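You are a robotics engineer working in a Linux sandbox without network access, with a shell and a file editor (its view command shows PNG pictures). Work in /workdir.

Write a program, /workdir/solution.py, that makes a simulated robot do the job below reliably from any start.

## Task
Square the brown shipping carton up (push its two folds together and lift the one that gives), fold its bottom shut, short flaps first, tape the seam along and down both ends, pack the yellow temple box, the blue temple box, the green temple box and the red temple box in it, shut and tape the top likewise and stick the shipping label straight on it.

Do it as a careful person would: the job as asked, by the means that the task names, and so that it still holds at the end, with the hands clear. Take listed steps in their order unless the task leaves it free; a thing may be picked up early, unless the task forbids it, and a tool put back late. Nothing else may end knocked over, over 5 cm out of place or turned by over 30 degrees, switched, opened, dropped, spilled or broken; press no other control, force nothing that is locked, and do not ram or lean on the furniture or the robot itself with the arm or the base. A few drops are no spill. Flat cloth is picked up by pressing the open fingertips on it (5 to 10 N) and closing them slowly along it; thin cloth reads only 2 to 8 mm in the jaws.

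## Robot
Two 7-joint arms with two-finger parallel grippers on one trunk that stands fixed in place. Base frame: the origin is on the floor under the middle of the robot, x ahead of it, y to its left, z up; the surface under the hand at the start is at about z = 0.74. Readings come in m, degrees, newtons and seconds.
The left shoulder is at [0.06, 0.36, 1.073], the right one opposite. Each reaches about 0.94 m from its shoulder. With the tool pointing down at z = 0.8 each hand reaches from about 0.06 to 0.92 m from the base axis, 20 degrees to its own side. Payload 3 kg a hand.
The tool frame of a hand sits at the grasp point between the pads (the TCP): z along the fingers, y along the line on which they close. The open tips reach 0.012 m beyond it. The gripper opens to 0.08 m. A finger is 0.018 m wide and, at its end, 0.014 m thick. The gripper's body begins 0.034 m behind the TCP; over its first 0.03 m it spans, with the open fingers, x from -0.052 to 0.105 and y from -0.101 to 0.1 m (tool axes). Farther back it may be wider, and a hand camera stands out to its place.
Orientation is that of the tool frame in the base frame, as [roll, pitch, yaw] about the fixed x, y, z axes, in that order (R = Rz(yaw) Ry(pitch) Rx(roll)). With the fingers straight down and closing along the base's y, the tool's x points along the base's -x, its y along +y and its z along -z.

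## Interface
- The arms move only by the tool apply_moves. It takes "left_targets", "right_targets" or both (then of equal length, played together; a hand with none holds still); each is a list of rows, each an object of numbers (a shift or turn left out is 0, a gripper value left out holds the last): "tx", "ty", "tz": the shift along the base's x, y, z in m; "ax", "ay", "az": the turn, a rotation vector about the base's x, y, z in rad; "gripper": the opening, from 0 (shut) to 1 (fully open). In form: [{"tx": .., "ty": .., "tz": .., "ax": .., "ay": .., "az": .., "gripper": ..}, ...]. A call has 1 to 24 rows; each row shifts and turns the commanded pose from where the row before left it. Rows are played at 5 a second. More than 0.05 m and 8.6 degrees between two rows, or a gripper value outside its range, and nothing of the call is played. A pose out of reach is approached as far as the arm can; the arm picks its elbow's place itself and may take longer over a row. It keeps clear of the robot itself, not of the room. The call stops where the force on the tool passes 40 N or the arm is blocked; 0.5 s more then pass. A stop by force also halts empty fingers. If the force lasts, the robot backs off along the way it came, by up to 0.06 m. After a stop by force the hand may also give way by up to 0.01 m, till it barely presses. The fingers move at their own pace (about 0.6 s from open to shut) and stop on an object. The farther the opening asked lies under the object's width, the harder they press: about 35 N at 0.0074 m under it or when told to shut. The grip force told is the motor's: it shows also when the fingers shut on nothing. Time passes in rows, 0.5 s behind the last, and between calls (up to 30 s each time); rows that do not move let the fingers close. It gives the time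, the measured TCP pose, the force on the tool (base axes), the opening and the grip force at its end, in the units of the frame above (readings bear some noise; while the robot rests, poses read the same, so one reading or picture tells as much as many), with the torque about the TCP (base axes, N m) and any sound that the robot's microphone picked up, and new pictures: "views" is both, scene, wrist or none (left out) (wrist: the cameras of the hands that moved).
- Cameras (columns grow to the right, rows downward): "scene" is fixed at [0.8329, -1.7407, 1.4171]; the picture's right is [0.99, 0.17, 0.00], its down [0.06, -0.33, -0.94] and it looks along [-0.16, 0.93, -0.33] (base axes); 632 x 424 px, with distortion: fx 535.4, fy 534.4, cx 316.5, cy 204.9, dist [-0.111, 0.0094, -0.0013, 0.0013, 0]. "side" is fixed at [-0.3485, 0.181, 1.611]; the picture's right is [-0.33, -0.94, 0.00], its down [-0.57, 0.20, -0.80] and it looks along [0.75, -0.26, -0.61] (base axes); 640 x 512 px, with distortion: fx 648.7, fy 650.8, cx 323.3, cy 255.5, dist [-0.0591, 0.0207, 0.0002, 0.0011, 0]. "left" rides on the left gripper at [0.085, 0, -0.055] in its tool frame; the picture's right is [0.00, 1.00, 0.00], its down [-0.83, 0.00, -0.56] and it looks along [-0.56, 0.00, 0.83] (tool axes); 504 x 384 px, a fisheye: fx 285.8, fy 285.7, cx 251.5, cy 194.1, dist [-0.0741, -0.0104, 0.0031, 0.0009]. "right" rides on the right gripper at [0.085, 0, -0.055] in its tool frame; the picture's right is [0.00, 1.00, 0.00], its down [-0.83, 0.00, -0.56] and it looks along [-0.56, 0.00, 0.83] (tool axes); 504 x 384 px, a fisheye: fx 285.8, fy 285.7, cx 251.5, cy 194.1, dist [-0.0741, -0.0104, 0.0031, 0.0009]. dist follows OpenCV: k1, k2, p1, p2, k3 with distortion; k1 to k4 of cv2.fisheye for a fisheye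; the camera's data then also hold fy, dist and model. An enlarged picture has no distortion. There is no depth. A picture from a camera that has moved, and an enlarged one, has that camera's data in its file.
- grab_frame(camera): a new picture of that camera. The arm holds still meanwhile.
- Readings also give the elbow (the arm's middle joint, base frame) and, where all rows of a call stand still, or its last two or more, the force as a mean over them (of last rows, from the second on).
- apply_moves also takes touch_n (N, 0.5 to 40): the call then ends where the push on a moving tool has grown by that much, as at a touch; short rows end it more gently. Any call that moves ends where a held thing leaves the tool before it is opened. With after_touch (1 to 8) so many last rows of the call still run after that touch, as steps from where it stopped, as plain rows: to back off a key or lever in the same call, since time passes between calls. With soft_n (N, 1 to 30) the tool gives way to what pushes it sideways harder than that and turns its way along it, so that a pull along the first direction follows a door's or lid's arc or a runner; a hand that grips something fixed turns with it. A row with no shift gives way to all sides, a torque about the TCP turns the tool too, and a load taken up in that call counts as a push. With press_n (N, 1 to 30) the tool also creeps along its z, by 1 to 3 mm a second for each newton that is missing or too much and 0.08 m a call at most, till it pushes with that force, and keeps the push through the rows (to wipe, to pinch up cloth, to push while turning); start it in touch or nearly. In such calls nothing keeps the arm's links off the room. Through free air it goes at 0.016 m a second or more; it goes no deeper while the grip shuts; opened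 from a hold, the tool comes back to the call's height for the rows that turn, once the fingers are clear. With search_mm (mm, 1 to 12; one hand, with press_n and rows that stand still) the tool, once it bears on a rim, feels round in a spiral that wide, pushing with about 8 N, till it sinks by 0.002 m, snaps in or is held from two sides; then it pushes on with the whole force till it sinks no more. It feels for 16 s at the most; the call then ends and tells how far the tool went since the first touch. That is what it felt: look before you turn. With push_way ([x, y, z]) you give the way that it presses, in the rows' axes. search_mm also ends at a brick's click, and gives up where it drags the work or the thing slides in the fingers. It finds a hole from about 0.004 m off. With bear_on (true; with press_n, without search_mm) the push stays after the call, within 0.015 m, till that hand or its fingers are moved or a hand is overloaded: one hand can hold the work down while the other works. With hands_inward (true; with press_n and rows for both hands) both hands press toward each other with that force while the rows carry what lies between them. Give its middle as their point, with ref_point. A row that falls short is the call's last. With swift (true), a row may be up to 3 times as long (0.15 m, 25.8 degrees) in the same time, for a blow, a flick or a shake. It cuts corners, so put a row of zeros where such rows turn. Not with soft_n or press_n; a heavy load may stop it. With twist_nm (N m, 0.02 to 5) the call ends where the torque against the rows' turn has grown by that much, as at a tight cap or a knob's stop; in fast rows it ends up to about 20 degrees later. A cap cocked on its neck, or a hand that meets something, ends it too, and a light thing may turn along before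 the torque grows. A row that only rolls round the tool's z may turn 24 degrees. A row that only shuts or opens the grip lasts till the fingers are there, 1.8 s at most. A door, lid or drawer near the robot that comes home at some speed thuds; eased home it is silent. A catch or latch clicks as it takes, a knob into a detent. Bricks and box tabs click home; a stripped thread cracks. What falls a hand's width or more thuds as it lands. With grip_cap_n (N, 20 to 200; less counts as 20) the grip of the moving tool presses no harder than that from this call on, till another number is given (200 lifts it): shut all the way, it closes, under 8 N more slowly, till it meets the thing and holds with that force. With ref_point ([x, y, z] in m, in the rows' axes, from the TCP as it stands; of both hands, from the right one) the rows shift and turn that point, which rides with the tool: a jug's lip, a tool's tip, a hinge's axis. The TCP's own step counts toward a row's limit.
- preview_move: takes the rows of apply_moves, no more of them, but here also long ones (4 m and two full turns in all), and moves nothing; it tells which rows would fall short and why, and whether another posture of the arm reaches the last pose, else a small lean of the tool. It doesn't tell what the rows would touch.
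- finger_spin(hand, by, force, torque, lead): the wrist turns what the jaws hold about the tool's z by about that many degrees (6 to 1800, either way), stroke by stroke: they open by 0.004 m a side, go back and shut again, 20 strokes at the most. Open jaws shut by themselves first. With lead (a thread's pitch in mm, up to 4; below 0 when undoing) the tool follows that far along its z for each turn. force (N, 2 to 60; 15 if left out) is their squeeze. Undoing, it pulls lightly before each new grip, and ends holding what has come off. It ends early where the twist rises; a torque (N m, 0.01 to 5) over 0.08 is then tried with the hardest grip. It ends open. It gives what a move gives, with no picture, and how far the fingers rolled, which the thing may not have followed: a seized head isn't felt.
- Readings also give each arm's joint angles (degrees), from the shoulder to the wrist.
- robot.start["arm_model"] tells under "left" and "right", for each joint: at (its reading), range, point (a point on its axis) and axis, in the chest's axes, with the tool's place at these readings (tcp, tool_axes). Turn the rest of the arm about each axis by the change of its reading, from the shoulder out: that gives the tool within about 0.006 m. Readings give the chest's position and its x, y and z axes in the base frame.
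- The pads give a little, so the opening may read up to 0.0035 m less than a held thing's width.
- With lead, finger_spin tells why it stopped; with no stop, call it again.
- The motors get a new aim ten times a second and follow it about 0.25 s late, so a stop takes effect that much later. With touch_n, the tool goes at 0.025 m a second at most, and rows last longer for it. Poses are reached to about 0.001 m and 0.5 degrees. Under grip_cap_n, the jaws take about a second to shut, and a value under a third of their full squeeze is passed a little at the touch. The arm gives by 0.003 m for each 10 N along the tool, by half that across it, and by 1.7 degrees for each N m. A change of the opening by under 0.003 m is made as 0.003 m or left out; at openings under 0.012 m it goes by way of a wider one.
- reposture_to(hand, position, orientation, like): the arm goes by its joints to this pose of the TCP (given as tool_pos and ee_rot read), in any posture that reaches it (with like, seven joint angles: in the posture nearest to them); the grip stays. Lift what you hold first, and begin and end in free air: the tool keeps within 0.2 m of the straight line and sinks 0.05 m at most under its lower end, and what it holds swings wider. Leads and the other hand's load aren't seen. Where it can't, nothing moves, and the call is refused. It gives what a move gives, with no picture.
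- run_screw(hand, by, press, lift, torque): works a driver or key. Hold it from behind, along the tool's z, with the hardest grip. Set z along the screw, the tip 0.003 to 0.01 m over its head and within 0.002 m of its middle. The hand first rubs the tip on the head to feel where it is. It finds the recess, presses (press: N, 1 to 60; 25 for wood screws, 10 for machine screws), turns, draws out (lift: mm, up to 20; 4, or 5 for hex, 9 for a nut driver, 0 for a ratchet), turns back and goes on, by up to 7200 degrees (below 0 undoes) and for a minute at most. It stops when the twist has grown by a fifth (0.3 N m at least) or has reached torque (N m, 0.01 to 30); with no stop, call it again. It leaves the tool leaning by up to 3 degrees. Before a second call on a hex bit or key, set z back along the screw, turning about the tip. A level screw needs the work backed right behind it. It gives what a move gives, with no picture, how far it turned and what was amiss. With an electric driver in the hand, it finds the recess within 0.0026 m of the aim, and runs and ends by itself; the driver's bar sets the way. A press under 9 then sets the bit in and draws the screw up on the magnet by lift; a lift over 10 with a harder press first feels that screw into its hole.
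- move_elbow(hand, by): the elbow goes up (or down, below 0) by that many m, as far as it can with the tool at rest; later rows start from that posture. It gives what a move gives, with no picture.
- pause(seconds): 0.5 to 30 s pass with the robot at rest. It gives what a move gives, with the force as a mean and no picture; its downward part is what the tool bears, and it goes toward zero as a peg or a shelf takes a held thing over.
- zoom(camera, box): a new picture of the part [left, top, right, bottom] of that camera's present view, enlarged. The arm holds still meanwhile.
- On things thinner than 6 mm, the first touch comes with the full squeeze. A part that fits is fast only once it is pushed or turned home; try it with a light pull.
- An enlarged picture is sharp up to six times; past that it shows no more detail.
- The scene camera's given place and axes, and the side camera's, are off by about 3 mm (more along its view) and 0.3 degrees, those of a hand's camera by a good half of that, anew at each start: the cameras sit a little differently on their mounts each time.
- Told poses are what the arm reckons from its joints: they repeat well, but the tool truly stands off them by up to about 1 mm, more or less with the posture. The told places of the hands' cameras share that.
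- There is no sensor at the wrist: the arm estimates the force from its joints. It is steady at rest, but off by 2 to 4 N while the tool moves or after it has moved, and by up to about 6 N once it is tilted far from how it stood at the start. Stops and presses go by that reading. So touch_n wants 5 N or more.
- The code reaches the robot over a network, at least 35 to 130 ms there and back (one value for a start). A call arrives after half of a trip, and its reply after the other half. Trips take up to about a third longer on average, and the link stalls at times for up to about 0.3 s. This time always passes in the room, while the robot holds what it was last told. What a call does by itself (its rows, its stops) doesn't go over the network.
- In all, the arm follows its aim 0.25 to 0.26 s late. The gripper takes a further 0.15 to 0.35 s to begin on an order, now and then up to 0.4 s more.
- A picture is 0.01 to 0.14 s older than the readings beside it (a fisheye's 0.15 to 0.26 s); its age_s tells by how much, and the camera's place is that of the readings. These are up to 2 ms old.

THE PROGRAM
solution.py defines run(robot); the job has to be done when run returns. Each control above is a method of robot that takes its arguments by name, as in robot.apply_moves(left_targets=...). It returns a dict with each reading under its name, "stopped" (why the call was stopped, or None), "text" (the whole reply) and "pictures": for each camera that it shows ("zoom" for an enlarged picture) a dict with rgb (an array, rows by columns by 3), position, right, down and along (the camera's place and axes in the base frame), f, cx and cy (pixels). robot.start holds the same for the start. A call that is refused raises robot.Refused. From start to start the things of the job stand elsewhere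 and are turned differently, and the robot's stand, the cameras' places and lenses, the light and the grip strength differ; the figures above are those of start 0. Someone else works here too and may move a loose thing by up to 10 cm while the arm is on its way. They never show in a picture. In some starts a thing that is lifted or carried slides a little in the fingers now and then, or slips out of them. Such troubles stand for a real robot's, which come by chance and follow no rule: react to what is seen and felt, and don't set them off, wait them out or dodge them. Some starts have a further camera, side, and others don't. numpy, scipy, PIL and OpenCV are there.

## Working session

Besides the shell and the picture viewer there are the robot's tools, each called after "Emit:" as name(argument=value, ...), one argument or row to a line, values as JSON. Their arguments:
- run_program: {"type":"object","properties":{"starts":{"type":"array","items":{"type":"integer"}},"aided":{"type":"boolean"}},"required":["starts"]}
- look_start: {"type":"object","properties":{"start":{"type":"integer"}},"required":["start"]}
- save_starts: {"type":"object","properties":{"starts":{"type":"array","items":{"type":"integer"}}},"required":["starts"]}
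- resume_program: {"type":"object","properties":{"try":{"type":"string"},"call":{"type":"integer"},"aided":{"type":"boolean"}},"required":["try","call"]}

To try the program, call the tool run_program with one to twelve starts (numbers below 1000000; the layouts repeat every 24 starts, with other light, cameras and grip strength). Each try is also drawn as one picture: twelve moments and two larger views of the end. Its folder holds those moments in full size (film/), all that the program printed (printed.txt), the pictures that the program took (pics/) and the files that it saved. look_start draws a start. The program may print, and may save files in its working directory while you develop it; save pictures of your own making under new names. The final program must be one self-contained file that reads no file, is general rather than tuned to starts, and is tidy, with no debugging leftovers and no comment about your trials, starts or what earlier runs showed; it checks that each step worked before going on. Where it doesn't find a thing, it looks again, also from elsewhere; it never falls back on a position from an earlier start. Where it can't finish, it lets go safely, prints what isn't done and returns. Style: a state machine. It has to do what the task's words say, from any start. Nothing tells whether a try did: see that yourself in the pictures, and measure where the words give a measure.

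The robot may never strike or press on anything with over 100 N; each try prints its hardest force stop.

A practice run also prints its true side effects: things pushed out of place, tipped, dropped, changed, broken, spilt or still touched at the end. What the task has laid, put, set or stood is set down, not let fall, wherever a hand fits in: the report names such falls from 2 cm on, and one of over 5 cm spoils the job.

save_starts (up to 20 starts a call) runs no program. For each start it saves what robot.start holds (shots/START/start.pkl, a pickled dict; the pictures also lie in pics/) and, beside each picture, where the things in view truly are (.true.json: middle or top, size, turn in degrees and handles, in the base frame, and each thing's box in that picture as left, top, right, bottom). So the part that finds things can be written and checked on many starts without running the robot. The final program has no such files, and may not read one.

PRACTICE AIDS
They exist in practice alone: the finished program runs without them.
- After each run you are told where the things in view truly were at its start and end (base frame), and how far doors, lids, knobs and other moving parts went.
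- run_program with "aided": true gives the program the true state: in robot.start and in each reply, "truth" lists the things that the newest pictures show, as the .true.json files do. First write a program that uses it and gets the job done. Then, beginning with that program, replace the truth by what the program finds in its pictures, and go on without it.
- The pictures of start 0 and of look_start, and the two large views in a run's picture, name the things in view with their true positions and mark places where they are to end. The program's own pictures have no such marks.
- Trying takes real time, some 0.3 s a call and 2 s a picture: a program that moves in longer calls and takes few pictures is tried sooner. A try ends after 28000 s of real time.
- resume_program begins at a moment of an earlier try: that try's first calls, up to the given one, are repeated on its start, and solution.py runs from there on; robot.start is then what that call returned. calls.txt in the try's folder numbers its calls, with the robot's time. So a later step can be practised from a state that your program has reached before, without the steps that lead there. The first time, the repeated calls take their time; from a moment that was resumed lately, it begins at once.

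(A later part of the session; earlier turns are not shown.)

```bash
cd /workdir; cat src/30_vision.py src/40_arms.py
```

```text
# ---------------------------------------------------------------- vision

FINGER_ROW = 252                   # the hand's own fingers hide the rows below this one

# A colour is a range of hues and a saturation, in logarithmic chroma against the robot's white.
COLOURS = {"brown": (36, 70, 0.40), "yellow": (71, 100, 0.90), "green": (130, 175, 0.62),
           "blue": (195, 240, 0.58), "red": (-2, 22, 0.85), "orange": (22, 74, 1.02)}


def white_of(picture):
    """The colour of the hand's white body, which fills the bottom of its camera's picture."""
    return np.median(picture["rgb"][-12:-2, 200:300].reshape(-1, 3), axis=0)


class Shot:
    """A picture of a hand camera, with the solids that may hide things in it."""

    def __init__(self, picture, white, hiding=()):
        self.picture, self.white, self.hiding = picture, white, list(hiding)
        self.pose = Pose(picture["position"], np.column_stack([picture[k] for k in ("right", "down", "along")]))

    def colours_at(self, points):
        """The picture at a grid of points in space, and where it shows them."""
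        cam, c = self.picture, self.pose.local(points)
        radius = np.hypot(c[..., 0], c[..., 1]) + 1e-12
        angle = np.arctan2(radius, c[..., 2])
        scale = angle * np.polyval([*cam["dist"][::-1], 1], angle ** 2) / radius
        u = (cam["cx"] + cam["f"] * scale * c[..., 0]).astype(np.float32)
        v = (cam["cy"] + cam["fy"] * scale * c[..., 1]).astype(np.float32)
        rgb = cv2.GaussianBlur(cam["rgb"].astype(np.float32), (0, 0), 0.7)
        shown = ((u > 1) & (u < rgb.shape[1] - 2) & (v > 1) & (v < FINGER_ROW)
                 & (np.hypot(u - cam["cx"], v - cam["cy"]) < 0.505 * rgb.shape[1]))
        return cv2.remap(rgb, u, v, cv2.INTER_LINEAR), shown


class Patch:
    """Part of a shot, resampled at a grid of points in space."""

    def __init__(self, shot, points):
        self.points = points
        rgb, self.shown = shot.colours_at(points)
        level = np.log((rgb + 4) / (shot.white + 4))
        self.warm, self.yellowish = level[..., 0] - level[..., 1], level[..., 1] - level[..., 2]
        self.hue = np.degrees(np.arctan2(self.yellowish, self.warm))
        self.saturation = np.hypot(self.warm, self.yellowish)
        self.light = (rgb / shot.white).max(axis=-1)

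    def evidence(self, colour):
        """From 1 where the colour shows to -1 where it does not; 0 where that can't be told."""
        low, high, full = COLOURS[colour]
        fits = np.abs(wrap(self.hue - (low + high) / 2)) < (high - low) / 2
        weight = np.clip(4 * self.saturation / full - 2, -1, 1)
        weight = np.where(fits, weight * (self.saturation < 1.8 * full), np.where(weight < 0, -1.0, -0.5))
        return (weight * np.clip(self.light / 0.08 - 1, 0, 1) * self.shown).astype(np.float32)

    def blobs(self, mask):
        """The pixels of each connected part of a mask, largest first."""
        mask = cv2.morphologyEx(mask.astype(np.uint8), cv2.MORPH_OPEN, np.ones((2, 2), np.uint8))
        count, labels, stats, _ = cv2.connectedComponentsWithStats(mask)
        return [labels == i for i in sorted(range(1, count), key=lambda i: -stats[i, cv2.CC_STAT_AREA])[:8]]


class Plan(Patch):
    """A shot laid onto a level plane around a place."""
    CELL = 0.002

    def __init__(self, shot, middle, half):
        steps = np.arange(-half, half, self.CELL)
        x, y = np.meshgrid(steps, steps)
        super().__init__(shot, middle + np.dstack([x, y, 0 * x]))

    def rectangles(self, mask):
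        """For each blob: its middle, its long side's bearing, its length and its width."""
        for blob in self.blobs(mask):
            middle, size, angle = cv2.minAreaRect(self.points[blob][:, :2].astype(np.float32))
            yield np.array(middle), angle + 90 * (size[1] > size[0]), max(size), min(size)


class View(Patch):
    """A shot as a pinhole camera would take it that is aimed at a ball in space."""
    SIZE = 560

    def __init__(self, shot, middle, radius):
        along = unit(middle - shot.pose.p)
        right = unit(np.cross(shot.pose.R[:, 1], along))
        self.pose = Pose(shot.pose.p, np.column_stack([right, np.cross(along, right), along]))
        self.focal = self.SIZE / 2 / np.tan(np.arcsin(min(radius / np.linalg.norm(middle - shot.pose.p), 0.85)))
        steps = (np.arange(self.SIZE) - self.SIZE / 2) / self.focal
        x, y = np.meshgrid(steps, steps)
        super().__init__(shot, self.pose(np.dstack([x, y, 1 + 0 * x])))
        self.shown &= self.outline(shot.hiding) == 0

    def outline(self, shapes):
        """The mask of convex shapes, each given by its points."""
        mask = np.zeros((self.SIZE, self.SIZE), np.uint8)
        for points in shapes:
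            c = self.pose.local(points)
            if c[:, 2].max() > 0.02:
                pixels = c[:, :2] / np.maximum(c[:, 2:], 0.02) * self.focal + self.SIZE / 2
                cv2.fillConvexPoly(mask, cv2.convexHull(np.round(pixels * 16).astype(np.int32)), 1, shift=4)
        return mask

    def filled(self, weight, shapes):
        """Evidence with the print inside a thing's coloured rim counted as the thing."""
        inside = self.outline(shapes) > 0
        blobs = [b for b in self.blobs(weight > 0.3) if (b & inside).sum() > 0.4 * b.sum()]
        if blobs:
            hull = np.zeros(weight.shape, np.uint8)
            cv2.fillConvexPoly(hull, cv2.convexHull(cv2.findNonZero(np.any(blobs, axis=0).astype(np.uint8))), 1)
            weight = np.where((cv2.erode(hull, np.ones((5, 5), np.uint8)) > 0) & self.shown, np.float32(1), weight)
        return weight


def fit(sights, model, guess, spread, pull=0.0, rounds=22):
    """The numbers for which the model's outline covers the most evidence in the sights, which are
    pairs of a view and its evidence; `pull` holds each number to its guess. It also gives how well
    the two sides of the outline agree with the evidence, from -1 to 1."""
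    guess, spread = np.array(guess, float), np.array(spread, float)

    def gain(step):
        shapes, total = model(guess + step * spread), 0.0
        for view, weight in sights:
            mask = view.outline(shapes)
            total += cv2.mean(weight, mask)[0] * cv2.countNonZero(mask)
        return total - np.sum(pull * step ** 2)

    random = np.random.default_rng(0)
    n = len(guess)
    mean, cov, best = np.zeros(n), np.eye(n), (gain(np.zeros(n)), np.zeros(n))
    for _ in range(rounds + 2 * n):
        steps = random.multivariate_normal(mean, cov, 16 + 4 * n)
        gains = np.array([gain(step) for step in steps])
        elite = steps[np.argsort(-gains)[:len(steps) // 4]]
        cov = 0.5 * cov + 0.5 * (elite - mean).T @ (elite - mean) / len(elite)
        mean = elite.mean(axis=0)
        best = max(best, (gains.max(), elite[0]), key=lambda pair: pair[0])
    numbers = guess + best[1] * spread
    return numbers, agreement(sights, model(numbers))


def agreement(sights, shapes):
    """The lesser of how well a band just inside and one just outside the outline fit the evidence."""
    inner, outer = [], []
    for view, weight in sights:
        mask, brush = view.outline(shapes), np.ones((15, 15), np.uint8)
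        inner.append(weight[(mask > cv2.erode(mask, brush)) & view.shown])
        outer.append(-weight[(mask < cv2.dilate(mask, brush)) & view.shown])
    inner, outer = np.concatenate(inner), np.concatenate(outer)
    return min(inner.mean(), outer.mean()) if len(inner) > 1500 else -1.0


def coloured_sights(shots, colour, middle, radius):
    views = [View(shot, middle, radius) for shot in shots]
    return [(view, view.evidence(colour)) for view in views]


def find_flat_carton(shot, near):
    plan = Plan(shot, vec(*near[:2], TABLE_Z + 0.006), 0.6)
    for middle, angle, length, width in plan.rectangles(plan.evidence("brown") > 0.3):
        if length > 0.3 and width > 0.18:
            yaw = bearing(middle) - 45 + wrap(angle - bearing(middle) + 45, 180)
            guess = on_table(*middle, yaw)
            sights = coloured_sights([shot], "brown", guess.p, 0.3)
            found, score = fit(sights, lambda q: corners_of(lying_carton(on_table(*q), 2)),
                               (*guess(-SHORT / 2, 0, 0)[:2], yaw), (0.02, 0.02, 5))
            if score > 0.45:
                return on_table(*found)
    return None


def find_table(shot, carton):
    """A pose on the table's front edge, before the flat carton, with x along the edge."""
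    plan = Plan(shot, carton(0.085, -0.1, 0), 0.4)
    place = carton.local(plan.points)
    plain = plan.shown & (plan.saturation < 0.25) & (plan.light > 0.15)
    tint = cv2.GaussianBlur(plan.warm - plan.yellowish, (0, 0), 1.5)
    beside = plain & (np.abs(place[..., 1]) < 0.05) & (np.abs(np.abs(place[..., 0] - 0.085) - 0.23) < 0.02)
    if not beside.any():
        return None
    weight = np.where(np.abs(tint - np.median(tint[beside])) < 0.08, 1, -1)
    use = plain & (np.abs(place[..., 0] - 0.085) < 0.33) & (place[..., 1] < 0.05)
    points, weight, best = plan.points[use] - carton.p, weight[use], (0, 0, 0)
    for yaw in carton.yaw + np.arange(-25, 25, 0.5):
        depth = points @ rot(Z, yaw)[:, 1]
        order = np.argsort(-depth)
        total = np.cumsum(weight[order])
        best = max(best, (total.max(), yaw, depth[order[total.argmax()]]))
    count, yaw, depth = best
    return on_table(*carton.p[:2], yaw).at(0, depth, 0) if count > 1500 and depth < -0.05 else None


def find_label(shot, near, reach, height, yaw):
    """The white label at a height over the table, with its x within 90 degrees of yaw."""
    plan = Plan(shot, vec(*near[:2], TABLE_Z + height), reach)
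    for level in (0.8, 0.68, 0.92, 0.56):
        white = ((plan.light > level) & (plan.saturation < 0.18) & plan.shown).astype(np.uint8)
        for middle, angle, length, width in plan.rectangles(cv2.morphologyEx(white, cv2.MORPH_CLOSE, np.ones((3, 3)))):
            if abs(length - LABEL[0]) > 0.02 or not -0.012 < width - LABEL[1] < 0.03:
                continue
            guess = on_table(*middle, yaw + wrap(angle - yaw, 180), height)
            view = View(shot, guess.p, 0.11)
            weight = np.clip((view.light - level) / 0.12, -1, 1)
            weight = (np.where(view.saturation < 0.2, weight, -1) * view.shown).astype(np.float32)
            weight[view.outline([guess((CORNERS - 0.5) * LABEL * 0.85)]) > 0] = 1
            found, score = fit([(view, weight)], lambda q: [on_table(*q, height)((CORNERS - 0.5) * LABEL)],
                               (*middle, guess.yaw), (0.006, 0.006, 4), rounds=14)
            if score > 0.45:
                return on_table(*found, height)
    return None


def find_box(shot, colour, near, reach, height=0.0, postures=BOX_POSTURES):
    """A box of this colour on a level surface, as a block, on whichever face it rests."""
    plan = Plan(shot, vec(*near[:2], TABLE_Z + height + 0.025), reach)
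    for middle, angle, length, width in plan.rectangles(plan.evidence(colour) > 0.3):
        if not (0.05 < length < 0.22 and 0.02 < width < 0.12):
            continue
        guess = on_table(*middle, angle, height)
        view = View(shot, guess(0, 0, 0.02), 0.12)
        sights = [(view, view.filled(view.evidence(colour), [box_block(guess, BOX + 0.02).corners()]))]
        results = []
        for size in postures:
            found, score = fit(sights, lambda q: [box_block(on_table(*q, height), size).corners()],
                               (*middle, angle), (0.012, 0.012, 12), rounds=12)
            results.append((score + 0.04 * (size is BOX), box_block(on_table(*found, height), size)))
        score, block = max(results, key=lambda result: result[0])
        if score > 0.45:
            return block
    return None


def gun_sights(shot, gun):
    view = View(shot, gun(0.07, 0, 0), 0.18)
    return [(view, np.maximum(view.evidence("red"), view.evidence("orange")))]


def find_gun(shot, near, reach):
    plan = Plan(shot, vec(*near[:2], TABLE_Z + 0.04), reach)
    mask = np.maximum(plan.evidence("red"), plan.evidence("orange")) > 0.3
    for blob in plan.blobs(cv2.dilate(mask.astype(np.uint8), np.ones((7, 7), np.uint8))):
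        blob &= mask
        orange, red = blob & (plan.hue > 45), blob & (plan.hue < 22)
        if min(orange.sum(), red.sum()) * plan.CELL ** 2 < 0.001:
            continue
        roll = plan.points[orange].mean(axis=0)
        away = plan.points[red] - roll
        handle = away[np.linalg.norm(away, axis=1) > 0.08]
        if len(handle) < 50:
            continue
        guess = on_table(*roll[:2], bearing(-handle.mean(axis=0)) - 12, GUN_HEIGHT).at(-0.13, -0.027, 0)
        found, score = fit(gun_sights(shot, guess), lambda q: gun_shapes(on_table(*q, GUN_HEIGHT)),
                           (*guess.p[:2], guess.yaw), (0.015, 0.015, 6))
        if score > 0.4:
            return on_table(*found, GUN_HEIGHT)
    return None


# ---------------------------------------------------------------- the arms

class Arms:
    """The robot's controls, by poses instead of rows."""

    def __init__(self, robot):
        self.robot, self.now, self.sounds = robot, dict(robot.start), ""
        self.target = {hand: self.pose(hand) for hand in SHOULDER}
        self.white = {hand: white_of(robot.start["pictures"][hand]) for hand in SHOULDER}

    def call(self, control, **arguments):
        try:
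            reply = getattr(self.robot, control)(**arguments)
        except self.robot.Refused as refusal:
            raise Trouble(f"the robot refused {control}: {refusal}") from None
        self.now.update(reply)
        self.sounds += f" {reply.get('heard') or ''}"
        return reply

    def pose(self, hand):
        R = Rotation.from_euler("xyz", self.now[hand + "_ee_rot"], degrees=True).as_matrix()
        return Pose(self.now[hand + "_tool_pos"], R)

    def force(self, hand):
        return np.array(self.now[hand + "_ft_force"])

    def opening(self, hand):
        return self.now[hand + "_width"]

    def joints(self, hand):
        return self.now[hand + "_joint angles"]

    def holds_board(self, hand):
        return 0.0015 < self.opening(hand) < 0.009

    def listen(self):
        """What the microphone picked up since it was last asked."""
        sounds, self.sounds = self.sounds, ""
        return sounds

    def move(self, step=0.04, turn=7.0, rest=0, jaws=None, left=None, right=None, **options):
        """Lead the hands through their poses, both in step, by at most `step` and `turn` a row.
        `jaws` gives openings to take on the way. True if a touch that was asked for ended it."""
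        paths = {hand: path if isinstance(path, list) else [path]
                 for hand, path in (("left", left), ("right", right)) if path is not None}
        rows, at = {hand: [] for hand in paths}, dict(self.target)
        for i in range(max(map(len, paths.values()))):
            goals = {hand: path[min(i, len(path) - 1)] for hand, path in paths.items()}
            legs = {hand: np.r_[goal.p - at[hand].p, turn_between(at[hand], goal)] for hand, goal in goals.items()}
            count = int(max(max(np.linalg.norm(leg[:3]) / step, np.degrees(np.linalg.norm(leg[3:])) / turn)
                            for leg in legs.values()) * 0.9999) + 1
            for hand, leg in legs.items():
                row = dict(zip(("tx", "ty", "tz", "ax", "ay", "az"), map(float, leg / count)))
                rows[hand] += [dict(row) for _ in range(count)]
            at.update(goals)
        for hand in paths:
            rows[hand] += [{"tx": 0.0} for _ in range(rest)]
            if jaws and hand in jaws:
                rows[hand][0]["gripper"] = float(np.clip(jaws[hand] / STROKE, 0, 1))
        total = len(next(iter(rows.values())))
        for first in range(0, total, 24):
            reply = self.call("apply_moves", **{f"{h}_targets": rows[h][first:first + 24] for h in rows}, **options)
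            short = [line for line in reply["text"].splitlines() if "out of reach" in line]
            if reply["stopped"] or short:
                self.settle(*paths)
                if "touch_n" in options and not short and "changed" in reply["stopped"]:
                    return True
                raise Trouble(reply["stopped"] or short[0])
        self.target = at
        return False

    def settle(self, *hands):
        """Go on from where the hands truly are."""
        self.target.update({hand: self.pose(hand) for hand in hands})

    def fly(self, **arguments):
        """A move that ends in free air."""
        self.move(**arguments)
        self.settle(*[hand for hand in SHOULDER if arguments.get(hand) is not None
                      and np.linalg.norm(self.pose(hand).p - self.target[hand].p) > 0.003])

    def grip(self, **openings):
        """Set the jaws, and wait till they are there."""
        self.call("apply_moves", **{f"{hand}_targets": [{"gripper": float(np.clip(opening / STROKE, 0, 1))}]
                                    for hand, opening in openings.items()})

    def reposture(self, hand, pose, like):
        angles = Rotation.from_matrix(pose.R).as_euler("xyz", degrees=True)
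        reply = self.call("reposture_to", hand=hand, position=pose.p.tolist(), orientation=angles.tolist(),
                          like=[float(angle) for angle in like])
        self.settle(hand)
        if reply["stopped"]:
            raise Trouble(reply["stopped"])
        self.target[hand] = pose

    def shot(self, hand):
        picture = self.call("grab_frame", camera=hand)["pictures"][hand]
        other = self.pose(OTHER[hand])
        hiding = [Block(b.pose, b.low - 0.008, b.high + 0.008).corners()
                  for b in hand_blocks(other, self.opening(OTHER[hand]))]
        joints = (other(0, 0, -0.2), np.array(self.now[OTHER[hand] + "_elbow"]))
        hiding.append(np.vstack([joint + (CORNERS - 0.5) * 0.17 for joint in joints]))
        return Shot(picture, self.white[hand], hiding)
```

```bash
cd /workdir; cat src/50_job.py src/60_tape.py; cat dev/tail.py
```

```text
# ---------------------------------------------------------------- the job

PARKED = {"left": Pose((0.34, 0.24, 1.12), aim(-45)), "right": Pose((0.50, -0.50, 1.12), aim(20))}
NEAR, RIGHT, FAR, LEFT = range(4)


def ramp(x, start, end):
    return float(np.clip((x - start) / (end - start), 0, 1))


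def require(condition, complaint):
    if not condition:
        raise Trouble(complaint)


class Job:
    """Each state is a method that does one step, checks it and names the next state."""

    def __init__(self, robot):
        self.arms = Arms(robot)
        self.table = self.flat = self.carton = self.label = self.gun = self.gun_home = None
        self.shear, self.boxes, self.packed, self.grip = 2, {}, {}, GUN_GRIP

    # ---- looking

    def obstacles(self, but=None):
        """The loose things on the table and the feeder."""
        return ([block for colour, block in self.boxes.items() if colour != but]
                + feeder_blocks(self.label) + gun_blocks(self.gun))

    def survey(self):
        """Find the flat carton, the table's edge, the tape gun, the label and the boxes."""
        arms, boxes = self.arms, {}
        flat = table = gun = label = None
        for dx, dy in ((0, 0), (0.06, -0.06), (-0.06, -0.04), (0.0, 0.08)):
            arms.fly(right=Pose((0.62 + dx, -0.36 + dy, TABLE_Z + 0.45), aim(45, -5)),
                     left=Pose((0.39 + dx, 0.03 + dy / 2, TABLE_Z + 0.36), aim(-45)), rest=1)
            right, left = arms.shot("right"), arms.shot("left")
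            flat = flat or find_flat_carton(right, right.pose.p)
            if flat is None:
                continue
            table = table or find_table(right, flat)
            gun = gun or find_gun(right, flat(0.42, 0, 0), 0.35)
            for shot in (left, right):
                label = label or find_label(shot, flat(-0.25, 0.2, 0), 0.3, FEEDER_TOP, flat.yaw + 90)
                for colour in PACKING_ORDER:
                    boxes[colour] = boxes.get(colour) or find_box(shot, colour, flat(-0.2, 0, 0), 0.38, postures=[BOX])
            if table and gun and label and all(boxes.values()):
                self.flat, self.table, self.label, self.boxes = flat, table, label, boxes
                self.gun = self.gun_home = gun
                return "open_tube"
        raise Trouble("not all the things of the job can be seen")

    def take_viewpoints(self, middle):
        """Both hands look at a point: the right one from the front, the left one from the left."""
        yaw = self.table.yaw
        self.arms.fly(right=looking_at(middle, 0.42, aim(yaw + 80, 5)),
                      left=looking_at(middle, 0.46, aim(yaw, 25)), rest=1)
        return [self.arms.shot(hand) for hand in SHOULDER]

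    def see_lying(self, shots, spread=0.012):
        sights = coloured_sights(shots, "brown", self.flat(0.08, 0, 0.03), 0.29)
        found, score = fit(sights, lambda q: corners_of(lying_carton(on_table(*q[:3]), abs(q[3]))),
                           (*self.flat.p[:2], self.flat.yaw, self.shear), (spread, spread, 3, 2 + self.shear / 3))
        require(score > 0.5, "the lying carton is not where it was")
        self.flat, self.shear = on_table(*found[:3]), abs(found[3]) if abs(found[3]) > 4.5 else 2

    def see_carton(self, shots=None, spread=0.012, shear=1.0, flaps=(3, 3, 3, 3)):
        """Measure the standing carton, starting from what is expected of it."""
        old = self.carton
        shots = shots or self.take_viewpoints(old.pose(0, 0, old.crease - 0.02))

        def carton(q):
            return Carton(on_table(*q[:3]), old.upright, q[3], q[4:])

        sights = coloured_sights(shots, "brown", old.pose(0, 0, old.waist + 0.02), 0.25 + spread)
        for widen in (1, 3):
            found, score = fit(sights, lambda q: corners_of(carton(q).boards()),
                               (*old.pose.p[:2], old.pose.yaw, old.shear, *old.flaps),
                               (spread * widen, spread * widen, 3 * widen, shear, *flaps),
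                               pull=vec(0, 0, 0, 40, 40, 40, 40, 40))
            if score > 0.5:
                self.carton = carton(found)
                return self.carton
        raise Trouble("the standing carton is not where it was")

    # ---- erecting the carton

    def squeeze_poses(self, y, shear, give=0.0):
        """Both hands at the folds of the lying carton while it is opened to a shear. Late in the
        stroke the left fold is lifted too, so that the rising wall clears the left hand."""
        late = ramp(shear, 35, 70)
        tilt = 9.5 * late
        left = self.flat.at(LONG * (0.5 - cos(tilt)) - 0.001, y, LONG * sin(tilt) + 0.005,
                            aim(0, 28 * late), TOE - Z * 0.004)
        right = self.flat.at(LONG / 2 + SHORT * cos(shear - tilt) + BOARD * sin(shear) + give, y,
                             BOARD + SHORT * sin(shear - tilt),
                             aim(0, 16 - 14 * late, 6 - 6 * late), HEEL - Z * 0.0055)
        return left, right

    def open_tube(self):
        """Push the two folds together and lift the one that gives."""
        arms, skin, others = self.arms, hand_skin(0), self.obstacles()

        def room(y):
            poses = [pose.moved(self.flat.R[:, 0] * shift) for shear in (2, 50, 84)
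                     for pose, shift in zip(self.squeeze_poses(y, shear), (-0.005, 0.008))]
            return min(min(clearance(pose(skin), others) for pose in poses), 0.012) - 0.05 * abs(y + 0.01)

        for _ in range(3):
            planned, y = self.flat, max(np.arange(-0.035, 0.036, 0.005), key=room)
            left, right = self.squeeze_poses(y, self.shear)
            along = self.flat.R[:, 0]
            arms.fly(left=left.moved(Z * 0.13), right=right.moved(Z * 0.13), jaws={"left": 0, "right": 0}, rest=1)
            self.see_lying([arms.shot(hand) for hand in SHOULDER])
            if np.linalg.norm(self.flat.p - planned.p) < 0.01:
                break
        left, right = self.squeeze_poses(y, self.shear)
        arms.move(left=[left.moved(Z * z - along * 0.005) for z in (0.05, 0.012)],
                  right=[right.moved(Z * z + along * 0.007) for z in (0.05, 0.012)], step=0.02)
        arms.move(left=[left.moved(-along * 0.005), left], right=right.moved(along * 0.007), step=0.002)
        free = arms.force("right") - arms.force("left")
        for give in np.arange(-0.003, -0.02, -0.002):
            arms.move(right=right.moved(along * give), step=0.002)
            if (arms.force("right") - arms.force("left") - free) @ along > 18:
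                break
        stroke = [self.squeeze_poses(y, s, give + 0.005 * ramp(s, 20, 50))
                  for s in (5, 10, 20, 35, 45, 55, 65, 75, 84, 70, 55, 45)]
        left, right = map(list, zip(*stroke))
        left.append(left[-1].moved(Z * 0.01 - along * 0.008))
        right += [self.squeeze_poses(y, s, give + more)[1] for s, more in ((35, 0.016), (28, 0.032))]
        arms.move(left=left[:9], right=right[:9], step=0.009, turn=3)
        arms.move(left=left[9:], right=right[9:], step=0.012, turn=4)
        arms.fly(left=left[-1].moved(Z * 0.16 - along * 0.01), right=right[-1].moved(Z * 0.14 + along * 0.02))
        self.shear = 32
        self.see_lying(self.take_viewpoints(self.flat(0.075, 0, 0.04)))
        require(self.shear > 17, "the carton did not stay open")
        return "stand_up"

    def stand_up(self):
        """Pinch the upper bottom flap and swing the carton onto its top flaps."""
        arms, flat = self.arms, self.flat
        x, height = SHORT / 2 * cos(self.shear) + 0.015, 1.5 * BOARD + SHORT * sin(self.shear)
        half = WALL / 2 + FLAP
        length = 2 * half - 0.011
        middle_y = np.clip(flat.local(self.table(self.table.local(flat(x, 0, 0))[0], 0.15, 0))[1], -0.09, 0.06)

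        def holding(y, z, pitch):
            return flat.at(x, y, z, aim(0, 0, 90 - pitch))

        pitch = next(p for p in range(28, 50, 2) if height + 0.035 * sin(p) - 0.101 * cos(p) > 0.008 or p == 48)
        pinch = holding(half - length, height, pitch)
        back = -flat.R[:, 1]
        arms.fly(right=flat.at(x, -0.2, 0.26, aim(0, 0, 20)), jaws={"right": 0.036})
        arms.reposture("right", pinch.moved(back * 0.06 + Z * 0.07), (-50, 25, 35, 134, 95, 36, -60))
        arms.move(right=[pinch.moved(back * 0.045 + Z * 0.012), pinch], step=0.015)
        arms.move(right=pinch.moved(Z * 0.01), jaws={"right": 0}, step=0.002, rest=3)
        foot = middle_y - SHORT / 2 * sin(self.shear)
        swing = [holding(half + (foot - half) * t / 90 - length * cos(t) + height * sin(t),
                         length * sin(t) + height * cos(t) + 0.012, max(pitch, t)) for t in range(15, 91, 15)]
        arms.move(right=swing[0], step=0.015, turn=5)
        require(arms.holds_board("right"), "the flap is not in the jaws")
        arms.move(right=swing[1:], step=0.025, turn=5)
        arms.move(right=swing[-1].moved(-Z * 0.010), step=0.004)
        arms.grip(right=0.036)
        arms.fly(right=swing[-1].moved(Z * 0.07))
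        self.carton = Carton(flat.at(x - 0.015, middle_y, 0), False, self.shear + 7)
        self.see_carton(shear=6)
        return "square"

    def work_pose(self):
        """Where the carton is folded and taped: clear of the boxes, in reach of both hands."""
        outline = Block(Pose(), (-LONG / 2, -SHORT / 2, 0), (LONG / 2, SHORT / 2, 0.03)).skin()
        start = self.table.local(SHOULDER["left"])[0] + 0.85
        poses = [self.table.at(start + shift, 0.138, 0, rot(Z, -20)) for shift in np.arange(0, 0.1, 0.01)]
        return next((pose for pose in poses if clearance(pose(outline), self.obstacles()) > 0.025), poses[-1])

    def square(self):
        """Take both short flaps and bend the carton past square, so that it springs back to it."""
        arms, carton, goal = self.arms, self.carton, self.work_pose()
        rim = carton.crease - INSET + FLAP

        def holding(pose, shear, z):
            half = vec(LONG / 2 + BOARD / 2 * sin(shear), -BOARD / 2 * cos(shear), 0)
            half -= 0.01 * vec(cos(shear), sin(shear), 0)
            return (pose.at(*(Z * (rim - 0.005 + z) - half), aim(shear - 180, -22)),
                    pose.at(*(Z * (rim - 0.005 + z) + half), aim(shear)))

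        def between(share):
            return on_table(*(carton.pose.p + share * (goal.p - carton.pose.p))[:2],
                            carton.pose.yaw + share * wrap(goal.yaw - carton.pose.yaw))

        left, right = holding(carton.pose, carton.shear, 0)
        over = left.moved(Z * 0.05 - left.R[:, 2] * 0.03)
        arms.fly(left=[Pose(over.p + Z * 0.05 - self.table.R[:, 0] * 0.15, aim(self.table.yaw - 80)), over],
                 right=[right.moved(Z * 0.12 + self.table.R[:, 0] * 0.03), right.moved(Z * 0.06)],
                 jaws={"left": 0.034, "right": 0.034})
        arms.move(left=[left.moved(Z * 0.03), left], right=[right.moved(Z * 0.03), right], step=0.015)
        arms.grip(left=0, right=0)
        require(all(map(arms.holds_board, SHOULDER)), "a short flap is not in the jaws")
        path = [holding(carton.pose, carton.shear, 0.01)]
        path += [holding(between(ramp(s, carton.shear, 100)), s, 0.01) for s in np.linspace(carton.shear, 137, 12)[1:]]
        path += [holding(goal, s, 0.01) for s in (125, 110, 98, 88)] + [holding(goal, 88, 0)]
        left, right = map(list, zip(*path))
        arms.move(left=left, right=right, step=0.015, turn=5)
        arms.grip(left=0.034, right=0.034)
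        arms.fly(left=left[-1].moved(Z * 0.06), right=right[-1].moved(Z * 0.06))
        arms.fly(left=Pose(left[-1].p + Z * 0.12 - self.table.R[:, 0] * 0.12, aim(self.table.yaw - 60)),
                 right=right[-1].moved(Z * 0.18))
        self.carton = Carton(goal, False, 88)
        require(self.see_carton(shear=4).shear > 80, "the carton is not square")
        return "fold_short_flaps"

    # ---- folding

    def fold_short_flaps(self):
        """Lead each short flap in by its rim, so far that it stays nearly shut."""
        arms = self.arms
        for side, flap in ((1, RIGHT), (-1, LEFT)):
            carton = self.carton
            if carton.flaps[flap] > 62:
                continue

            def pressing(angle):
                reach, out = (FLAP - 0.002, 0.008) if angle <= 90 else (0.059, -FINGER)
                return carton.pose.at(side * (LONG / 2 + 0.0015 - reach * sin(angle) + out), 0.029,
                                      carton.crease - INSET + reach * cos(angle) + 0.002 * sin(angle), aim(90), TIP)

            first = carton.flaps[flap]
            arms.fly(left=PARKED["left"], right=pressing(first).moved(Z * (0.12 - FLAP * cos(first))),
                     jaws={"right": 0}, rest=1)
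            arms.move(right=[pressing(first).moved(Z * 0.008), pressing(first)], step=0.006)
            arms.move(right=[pressing(a) for a in (8, 16, 24, 35, 45, 55, 65, 78, 90, 100, 110, 120, 130, 138)
                             if a > first], step=0.009)
            arms.move(right=[pressing(a) for a in (120, 100, 90)], step=0.02)
            arms.fly(right=[pressing(90).moved(Z * 0.05), pressing(90).moved(Z * 0.14)])
            carton.flaps[flap] = 72
            self.see_carton(flaps=[10 if i == flap else 3 for i in range(4)])
            require(self.carton.flaps[flap] > 62, "a short flap did not stay down")
        return "fold_long_flaps"

    def fold_long_flaps(self):
        """Hold the short flaps down, fold the long ones over them and keep the seam shut."""
        arms, carton = self.arms, self.carton
        at, crease, hinge = carton.pose.at, carton.crease, SHORT / 2 + BOARD / 2

        def pushing_far(angle):
            return at(-0.102, hinge - 0.058 * sin(angle) + 0.002 * cos(angle) + FINGER,
                      crease + 0.058 * cos(angle) + 0.002 * sin(angle), aim(0, 55), HEEL)

        def pressing_near(angle):
            return at(0.01, (FLAP - 0.002) * sin(angle) - hinge - 0.004,
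                      crease + (FLAP - 0.002) * cos(angle) + 0.002 * sin(angle), aim(90), TIP)

        hold = at(0, -0.04, crease - 0.006, aim(90), TIP)
        arms.fly(right=hold.moved(Z * 0.125), left=at(-0.26, 0.06, crease + 0.15, aim(0, 45)),
                 jaws={"right": STROKE, "left": 0}, rest=1)
        arms.move(right=hold.moved(Z * 0.04), step=0.02)
        arms.move(right=hold, step=0.008)
        arms.move(left=[at(-0.17, 0.108, crease + 0.08, aim(0, 55), HEEL), pushing_far(-6)], step=0.025)
        arms.move(left=[pushing_far(a) for a in (0, 10, 20, 30, 45, 60, 75, 90)]
                  + [at(-0.102, 0.0425, crease - 0.0025, aim(0, 55), HEEL)], step=0.008)
        require(arms.force("left")[2] < 20, "the far flap does not go down")
        arms.fly(right=hold.moved(Z * 0.125), step=0.03)
        arms.move(right=[pressing_near(0).moved(Z * 0.035), pressing_near(0).moved(Z * 0.008)],
                  jaws={"right": 0}, step=0.015, rest=2)
        arms.move(right=[pressing_near(a) for a in (0, 8, 16, 24, 35, 45, 55, 65, 78, 90)]
                  + [at(0.01, 0, crease - 0.001, aim(90), TIP)], step=0.007)
        arms.move(left=[at(-0.102, 0.04, crease + 0.028, aim(0, 55), HEEL), self.holding_seam(0.03)],
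                  jaws={"left": 0.048}, step=0.015, rest=2)
        arms.move(left=self.holding_seam(-0.005), step=0.007)
        arms.fly(right=at(0.03, 0, crease + 0.12, aim(90)))
        carton.flaps[:] = 90
        return "take_gun"

    def holding_seam(self, height):
        """The left hand's open fingers on both long flaps, at their left end."""
        return self.carton.pose.at(-0.1, 0, self.carton.crease + height, aim(0, 50), HEEL)

    # ---- taping

    def see_gun(self):
        """Find the lying tape gun, from further places if need be."""
        for yaw, pitch, distance in ((-5, 20, 0.36), (20, 15, 0.42), (-25, 25, 0.46)):
            view = looking_at(self.gun(GUN_MIDDLE), distance, aim(yaw, pitch))
            self.arms.fly(right=within_reach("right", view), jaws={"right": STROKE}, rest=1)
            found = find_gun(self.arms.shot("right"), self.gun(GUN_MIDDLE), 0.35)
            if found:
                self.gun = found
                return found
        raise Trouble("the tape gun can't be seen")

    def swing_gun(self, angle):
        """Turn the lying gun about its roll, with one finger at the end of its handle: the far
        finger of the open hand pulls (angle below 0), the shut fingers push."""
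        arms, gun, pull = self.arms, self.gun, angle < 0
        farthest = gun if pull else gun.at(*GUN_PIVOT, rot(Z, angle), GUN_PIVOT)

        def touching(turn, yaw, gap=0.0):
            place = gun.at(*GUN_PIVOT, rot(Z, turn), GUN_PIVOT)(-0.046, (0.013 + gap) * np.sign(angle), 0.004)
            return Pose(place + rot(Z, yaw) @ Y * (STROKE / 2 if pull else FINGER), aim(yaw, 40))

        yaws = farthest.yaw - np.arange(20, 41, 4)
        yaw = next((y for y in yaws if slack("right", touching(max(angle, 0), y, 0.007)) > 0.006), yaws[-1])
        start = touching(0, yaw, 0.007 if pull else 0.012)
        arms.fly(right=within_reach("right", start.moved(Z * 0.07)), jaws={"right": STROKE * pull}, rest=2)
        arms.move(right=start, step=0.015)
        arms.move(right=[touching(turn, yaw) for turn in np.linspace(0, angle, 6)], step=0.012)
        end = touching(angle, yaw, 0.008)
        arms.fly(right=[end, end.moved(Z * 0.07 - rot(Z, yaw) @ X * 0.02)], step=0.02)

    def take_gun(self):
        """Swing the gun's handle into reach, grip it behind the roll and lift it."""
        arms = self.arms

        def can_take(gun, margin):
            return (slack("right", gun @ GUN_GRIP) > margin
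                    and wrap(gun.yaw - bearing(gun.p - SHOULDER["right"])) < 48 - 400 * margin)

        for _ in range(3):
            gun = self.see_gun()
            if can_take(gun, 0.003):
                break
            self.swing_gun(next((a for a in range(-6, -46, -2)
                                 if can_take(gun.at(*GUN_PIVOT, rot(Z, a), GUN_PIVOT), 0.012)), -45))
        else:
            raise Trouble("the tape gun is out of reach")
        grip = gun @ GUN_GRIP
        arms.reposture("right", grip.moved(Z * 0.09), (10, 66, -35, 65, 75, 48, 95))
        found = find_gun(arms.shot("right"), gun(GUN_MIDDLE), 0.25)
        require(found and np.linalg.norm(found.p - gun.p) < 0.015, "the tape gun is not where it was")
        self.gun = gun = found
        grip = gun @ GUN_GRIP
        arms.move(right=[grip.moved(Z * 0.03), grip], jaws={"right": 0.05}, step=0.015)
        arms.grip(right=0)
        arms.move(right=[grip.moved(Z * 0.02), grip.moved(Z * 0.1 - gun.R[:, 0] * 0.02)], step=0.015, rest=1)
        self.see_gun_in_hand()
        return "bring_gun"

    def see_gun_in_hand(self):
        require(0.018 < self.arms.opening("right") < 0.03, "the tape gun is not in the jaws")
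        tool, shot = self.arms.pose("right"), self.arms.shot("right")

        def grip(q):
            return Pose(GUN_GRIP.p + (q[0], 0, q[1]), rot(Y, q[2]) @ GUN_GRIP.R)

        found, score = fit(gun_sights(shot, tool @ self.grip.inverse()), lambda q: gun_shapes(tool @ grip(q).inverse()),
                           (0, 0, 0), (0.006, 0.002, 5), pull=vec(0, 300, 0))
        require(score > 0.4, "the tape gun sits badly in the jaws")
        self.grip = grip(found)

    def rolling(self, x, z, swing):
        """The right hand's pose for the gun's roller at x, z in the plane of the seam, with the
        gun's head swung to the right from straight down."""
        R = np.column_stack([vec(sin(swing), 0, -cos(swing)), vec(cos(swing), 0, sin(swing)), -Y])
        return self.carton.pose.at(x, 0, z, R, ROLLER) @ self.grip

    def carrying_gun(self):
        """The way between the gun's place and the carton's right end, turning above the carton."""
        at = self.carton.pose.at
        return [within_reach("right", pose, 0.04) for pose in (
            at(0.25, -0.06, 0.3, rot(Z, 100) @ GUN_GRIP.R), at(0.2, -0.1, 0.33, rot(Z, 160) @ GUN_GRIP.R),
            self.rolling(0.1, 0.29, -60), self.rolling(0.19, self.carton.top + 0.03, -20))]

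    def bring_gun(self):
        way = self.carrying_gun()
        self.arms.fly(right=way, turn=8)
        self.arms.reposture("right", self.rolling(0.19, self.carton.top + 0.02, 0), (-84, 70, 91, 115, -85, 22, 20))
        return "tape_seam"

    def tape_seam(self):
        """Roll one strip up the right wall, along the seam and down the left wall."""
        arms, carton = self.arms, self.carton
        wall, top, low = LONG / 2 + BOARD + ROLLER_RADIUS, carton.top + ROLLER_RADIUS, carton.top - 0.055
        G = 2
        arms.move(left=self.holding_seam(-0.009), right=[self.rolling(wall + 0.03, low, G),
                                                         self.rolling(wall + 0.006, low, G)], step=0.02)
        rep('before', pic='scene'); print(mm(arms.now['right_moment'] @ carton.pose.R, 100), mm(arms.joints('right'), 1)); arms.listen()
        for x, z, g in ((wall, low, G), (wall - 0.006, low, G), (wall - 0.012, low, G), (wall - 0.012, low + 0.025, G), (wall - 0.012, carton.top - 0.004, G), (wall - 0.016, top - 0.006, 5), (wall - 0.03, top - 0.004, 10),
                        (0.08, top - 0.004, 18), (0.05, top - 0.004, 25), (0.02, top - 0.004, 25)):
            arms.move(right=self.rolling(x, z, g), step=0.005, rest=2)
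            rep((round(x, 3), round(z, 3), g), ['right'], 'scene'); print('    ', mm(arms.now['right_moment'] @ carton.pose.R, 100), arms.listen(), mm(arms.joints('right'), 1))
        zoom_at('scene', carton.pose(0.1, 0, 0.17), 90); zoom_at('side', carton.pose(0.1, 0, 0.17), 120)
        return "x"


# ======== DEV ========
import pickle, os, glob, time, traceback, sys
np.set_printoptions(precision=3, suppress=True, linewidth=200)
_fit = fit; LOG = []
def fit(sights, model, *a, **k):
    r = _fit(sights, model, *a, **k); ims = []
    for v, w in sights:
        im = np.dstack([w * 100 + 128] * 3).astype(np.uint8); im[~v.shown] = (90, 60, 60)
        cs, _ = cv2.findContours(v.outline(model(r[0])), cv2.RETR_LIST, cv2.CHAIN_APPROX_NONE); cv2.drawContours(im, cs, -1, (0, 0, 255), 1)
        cv2.putText(im, f'{r[1]:.2f}', (5, 25), 0, 0.8, (0, 255, 255), 2); ims.append(im)
    LOG.append(r[1]); cv2.imwrite(f'fit_{D.n:03d}_{len(LOG):03d}.jpg', np.hstack(ims)); return r
class D: n = 0; truth = {}; job = None
class Proxy:
    def __init__(s, r): s._r = r; s.start = r.start; s.Refused = r.Refused
    def __getattr__(s, k):
        def f(**a):
            r = getattr(s._r, k)(**a); D.n += 1
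            for t in r.get('truth') or []: D.truth[t['name'].replace('brown shipping ', '')] = dict(t, n=D.n)
            D.log.write(f"{D.n} {k} t={r.get('t')} " + ' '.join(f"{h[0]}{mm(r[h + '_tool_pos'])} F{mm(r[h + '_ft_force'], 1)} w{r[h + '_width'] * 1000:.1f} q{mm(r[h + '_joint angles'], 1)}" for h in SHOULDER if h + '_width' in r and (h + '_targets' in a or a.get('hand') == h)) + f" {r.get('heard') or ''} {r.get('stopped') or ''}\n"); D.log.flush()
            return r
        return f
def mm(x, k=1000): return '[' + ' '.join(f'{a * k:.0f}' for a in x) + ']'
def joints():
    o = ''
    for n, t in sorted(D.truth.items()):
        if 'now' in t and abs(t['now']) > 1.5 and 'back wall' not in n and 'right wall' not in n and t['n'] >= D.n - 2:
            w = n.split()[1:]; o += {'back': 'K'}.get(w[0], w[0][0].upper()) + w[1][0] + f"{t['now']:.0f} "
    return o
def rep(tag='', hands=('left', 'right'), pic=None):
    j = D.job; a = j.arms
    if pic: a.call('grab_frame', camera=pic)
    K = j.carton.pose if j.carton else j.flat
    print(' ', D.n, tag, joints(), ' '.join(f"{h[0]}{mm(K.local(a.pose(h).p))} F{mm(a.force(h) @ K.R, 1)} w{a.opening(h) * 1000:.0f} e{np.linalg.norm(a.pose(h).p - a.target[h].p) * 1000:.0f}" for h in hands), flush=True)
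_see = Job.see_carton
def see(s, *a, **k):
    old = s.carton
    try: return _see(s, *a, **k)
    finally:
        c = s.carton; o = f"  {D.n} see d{mm(old.pose.local(c.pose.p)[:2])} y{c.pose.yaw:.1f} sh{c.shear:.0f} fl{mm(c.flaps, 1)} s{LOG[-1]:.2f}"
        t = D.truth.get('carton')
        if t and t['n'] >= D.n - 2:
            b = vec(cos(c.shear), sin(c.shear), 0) * SHORT / 2 + Y * BOARD / 2; p = c.pose.local(t['centre'])
            o += f" err{mm((p - b * np.sign(p[1]))[:2])} {wrap(t['yaw'] - c.pose.yaw, 180):.1f} " + joints()
        print(o, flush=True)
Job.see_carton = see
_seel = Job.see_lying
def seel(s, *a, **k):
    old = s.flat
    try: return _seel(s, *a, **k)
    finally:
        t = D.truth.get('carton'); print(f"  {D.n} lying d{mm(old.local(s.flat.p)[:2])} sh{s.shear:.0f} s{LOG[-1]:.2f}", f"err{mm(s.flat.local(t['centre'])[:2])} {t['yaw'] - s.flat.yaw:.1f} " + joints() if t else '', flush=True)
Job.see_lying = seel
def dev_job(robot):
    D.log = open('log.txt', 'w'); robot = Proxy(robot); state = 'survey'
    if RESUME:
        D.n, state, d, ad = pickle.load(open(RESUME, 'rb'))
        def thaw(x):
            if isinstance(x, tuple) and len(x) == 3 and isinstance(x[0], str) and x[0] == 'obj':
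                o = object.__new__(globals()[x[1]]); o.__dict__.update(thaw(x[2])); return o
            return {k: thaw(v) for k, v in x.items()} if isinstance(x, dict) else [thaw(v) for v in x] if isinstance(x, list) else x
        robot.start = dict(robot.start, pictures={h: {'rgb': np.ones((384, 504, 3))} for h in SHOULDER})
        job = Job(robot); job.__dict__.update(thaw(d)); now = job.arms.now; job.arms.__dict__.update(thaw(ad)); job.arms.now.update(now)
    else: job = Job(robot)
    D.job = job; return job, START or state
def save(job, state):
    def freeze(x):
        if isinstance(x, (Pose, Block, Carton)): return ('obj', type(x).__name__, freeze(x.__dict__))
        return {k: freeze(v) for k, v in x.items() if k not in ('pictures', 'truth')} if isinstance(x, dict) else [freeze(v) for v in x] if isinstance(x, list) else x
    pickle.dump((D.n, state, freeze({k: v for k, v in job.__dict__.items() if k != 'arms'}), freeze({k: v for k, v in job.arms.__dict__.items() if k != 'robot'})), open(f'st_{D.n:03d}_{state}.pkl', 'wb'))
def run(robot):
    job, state = dev_job(robot); t0 = time.time(); first = True
    while state and hasattr(job, state) and (first or state != STOP):
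        save(job, state); print(D.n, state, f"t={job.arms.now['t']:.0f} real={time.time() - t0:.0f}", flush=True); first = False
        try: state = getattr(job, state)()
        except Trouble as e:
            print(D.n, 'TROUBLE', str(e)[:300], [f'{f.name}:{f.lineno}' for f in traceback.extract_tb(sys.exc_info()[2])[1:]]); rep(); return
    save(job, state); print(D.n, 'end', state, f"real={time.time() - t0:.0f}")
def zoom_at(cam, P, half=60):
    sys.path.insert(0,'/workdir/dev'); import lib0
    a=D.job.arms; pic=a.call('grab_frame',camera=cam)['pictures'][cam] if cam not in D.__dict__ else getattr(D,cam); setattr(D,cam,pic) if cam in('scene','side') else None
    u,v=lib0.project(pic,P)[0]; H,W=pic['rgb'].shape[:2]; hv=half*H/W
    u=np.clip(u,half,W-half); v=np.clip(v,hv,H-hv); a.call('zoom',camera=cam,box=[int(u-half),int(v-hv),int(u+half),int(v+hv)])
_sg = Job.see_gun
def sg(s):
    g = _sg(s); t = D.truth.get('red tape gun'); h = s.gun_home
    print(f"  {D.n} gun y{g.yaw:.0f} moved{mm(g(GUN_MIDDLE) - h(GUN_MIDDLE))} slack{slack('right', g @ GUN_GRIP) * 1000:.0f} s{LOG[-1]:.2f}", f"err{mm(g.local(t['handles'][0]))} {t['yaw'] - g.yaw:.0f}" if t and t['n'] >= D.n - 1 else '', flush=True); return g
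Job.see_gun = sg
_sh = Job.see_gun_in_hand
def sh(s):
    try: _sh(s)
    finally:
        g = s.arms.pose('right') @ s.grip.inverse(); t = D.truth.get('red tape gun')
        print(f"  {D.n} inhand d{mm(s.grip.p - GUN_GRIP.p)} piv{np.degrees(turn_between(GUN_GRIP, s.grip)[1]):.1f} s{LOG[-1]:.2f} w{s.arms.opening('right') * 1000:.1f} grip{s.arms.now['right_gripper_force']:.0f}", f"err h{mm(g.local(t['handles'][0]))} c{mm(g.local(t['centre']) - GUN_MIDDLE)}" if t and t['n'] >= D.n - 1 else '', flush=True)
Job.see_gun_in_hand = sh
```

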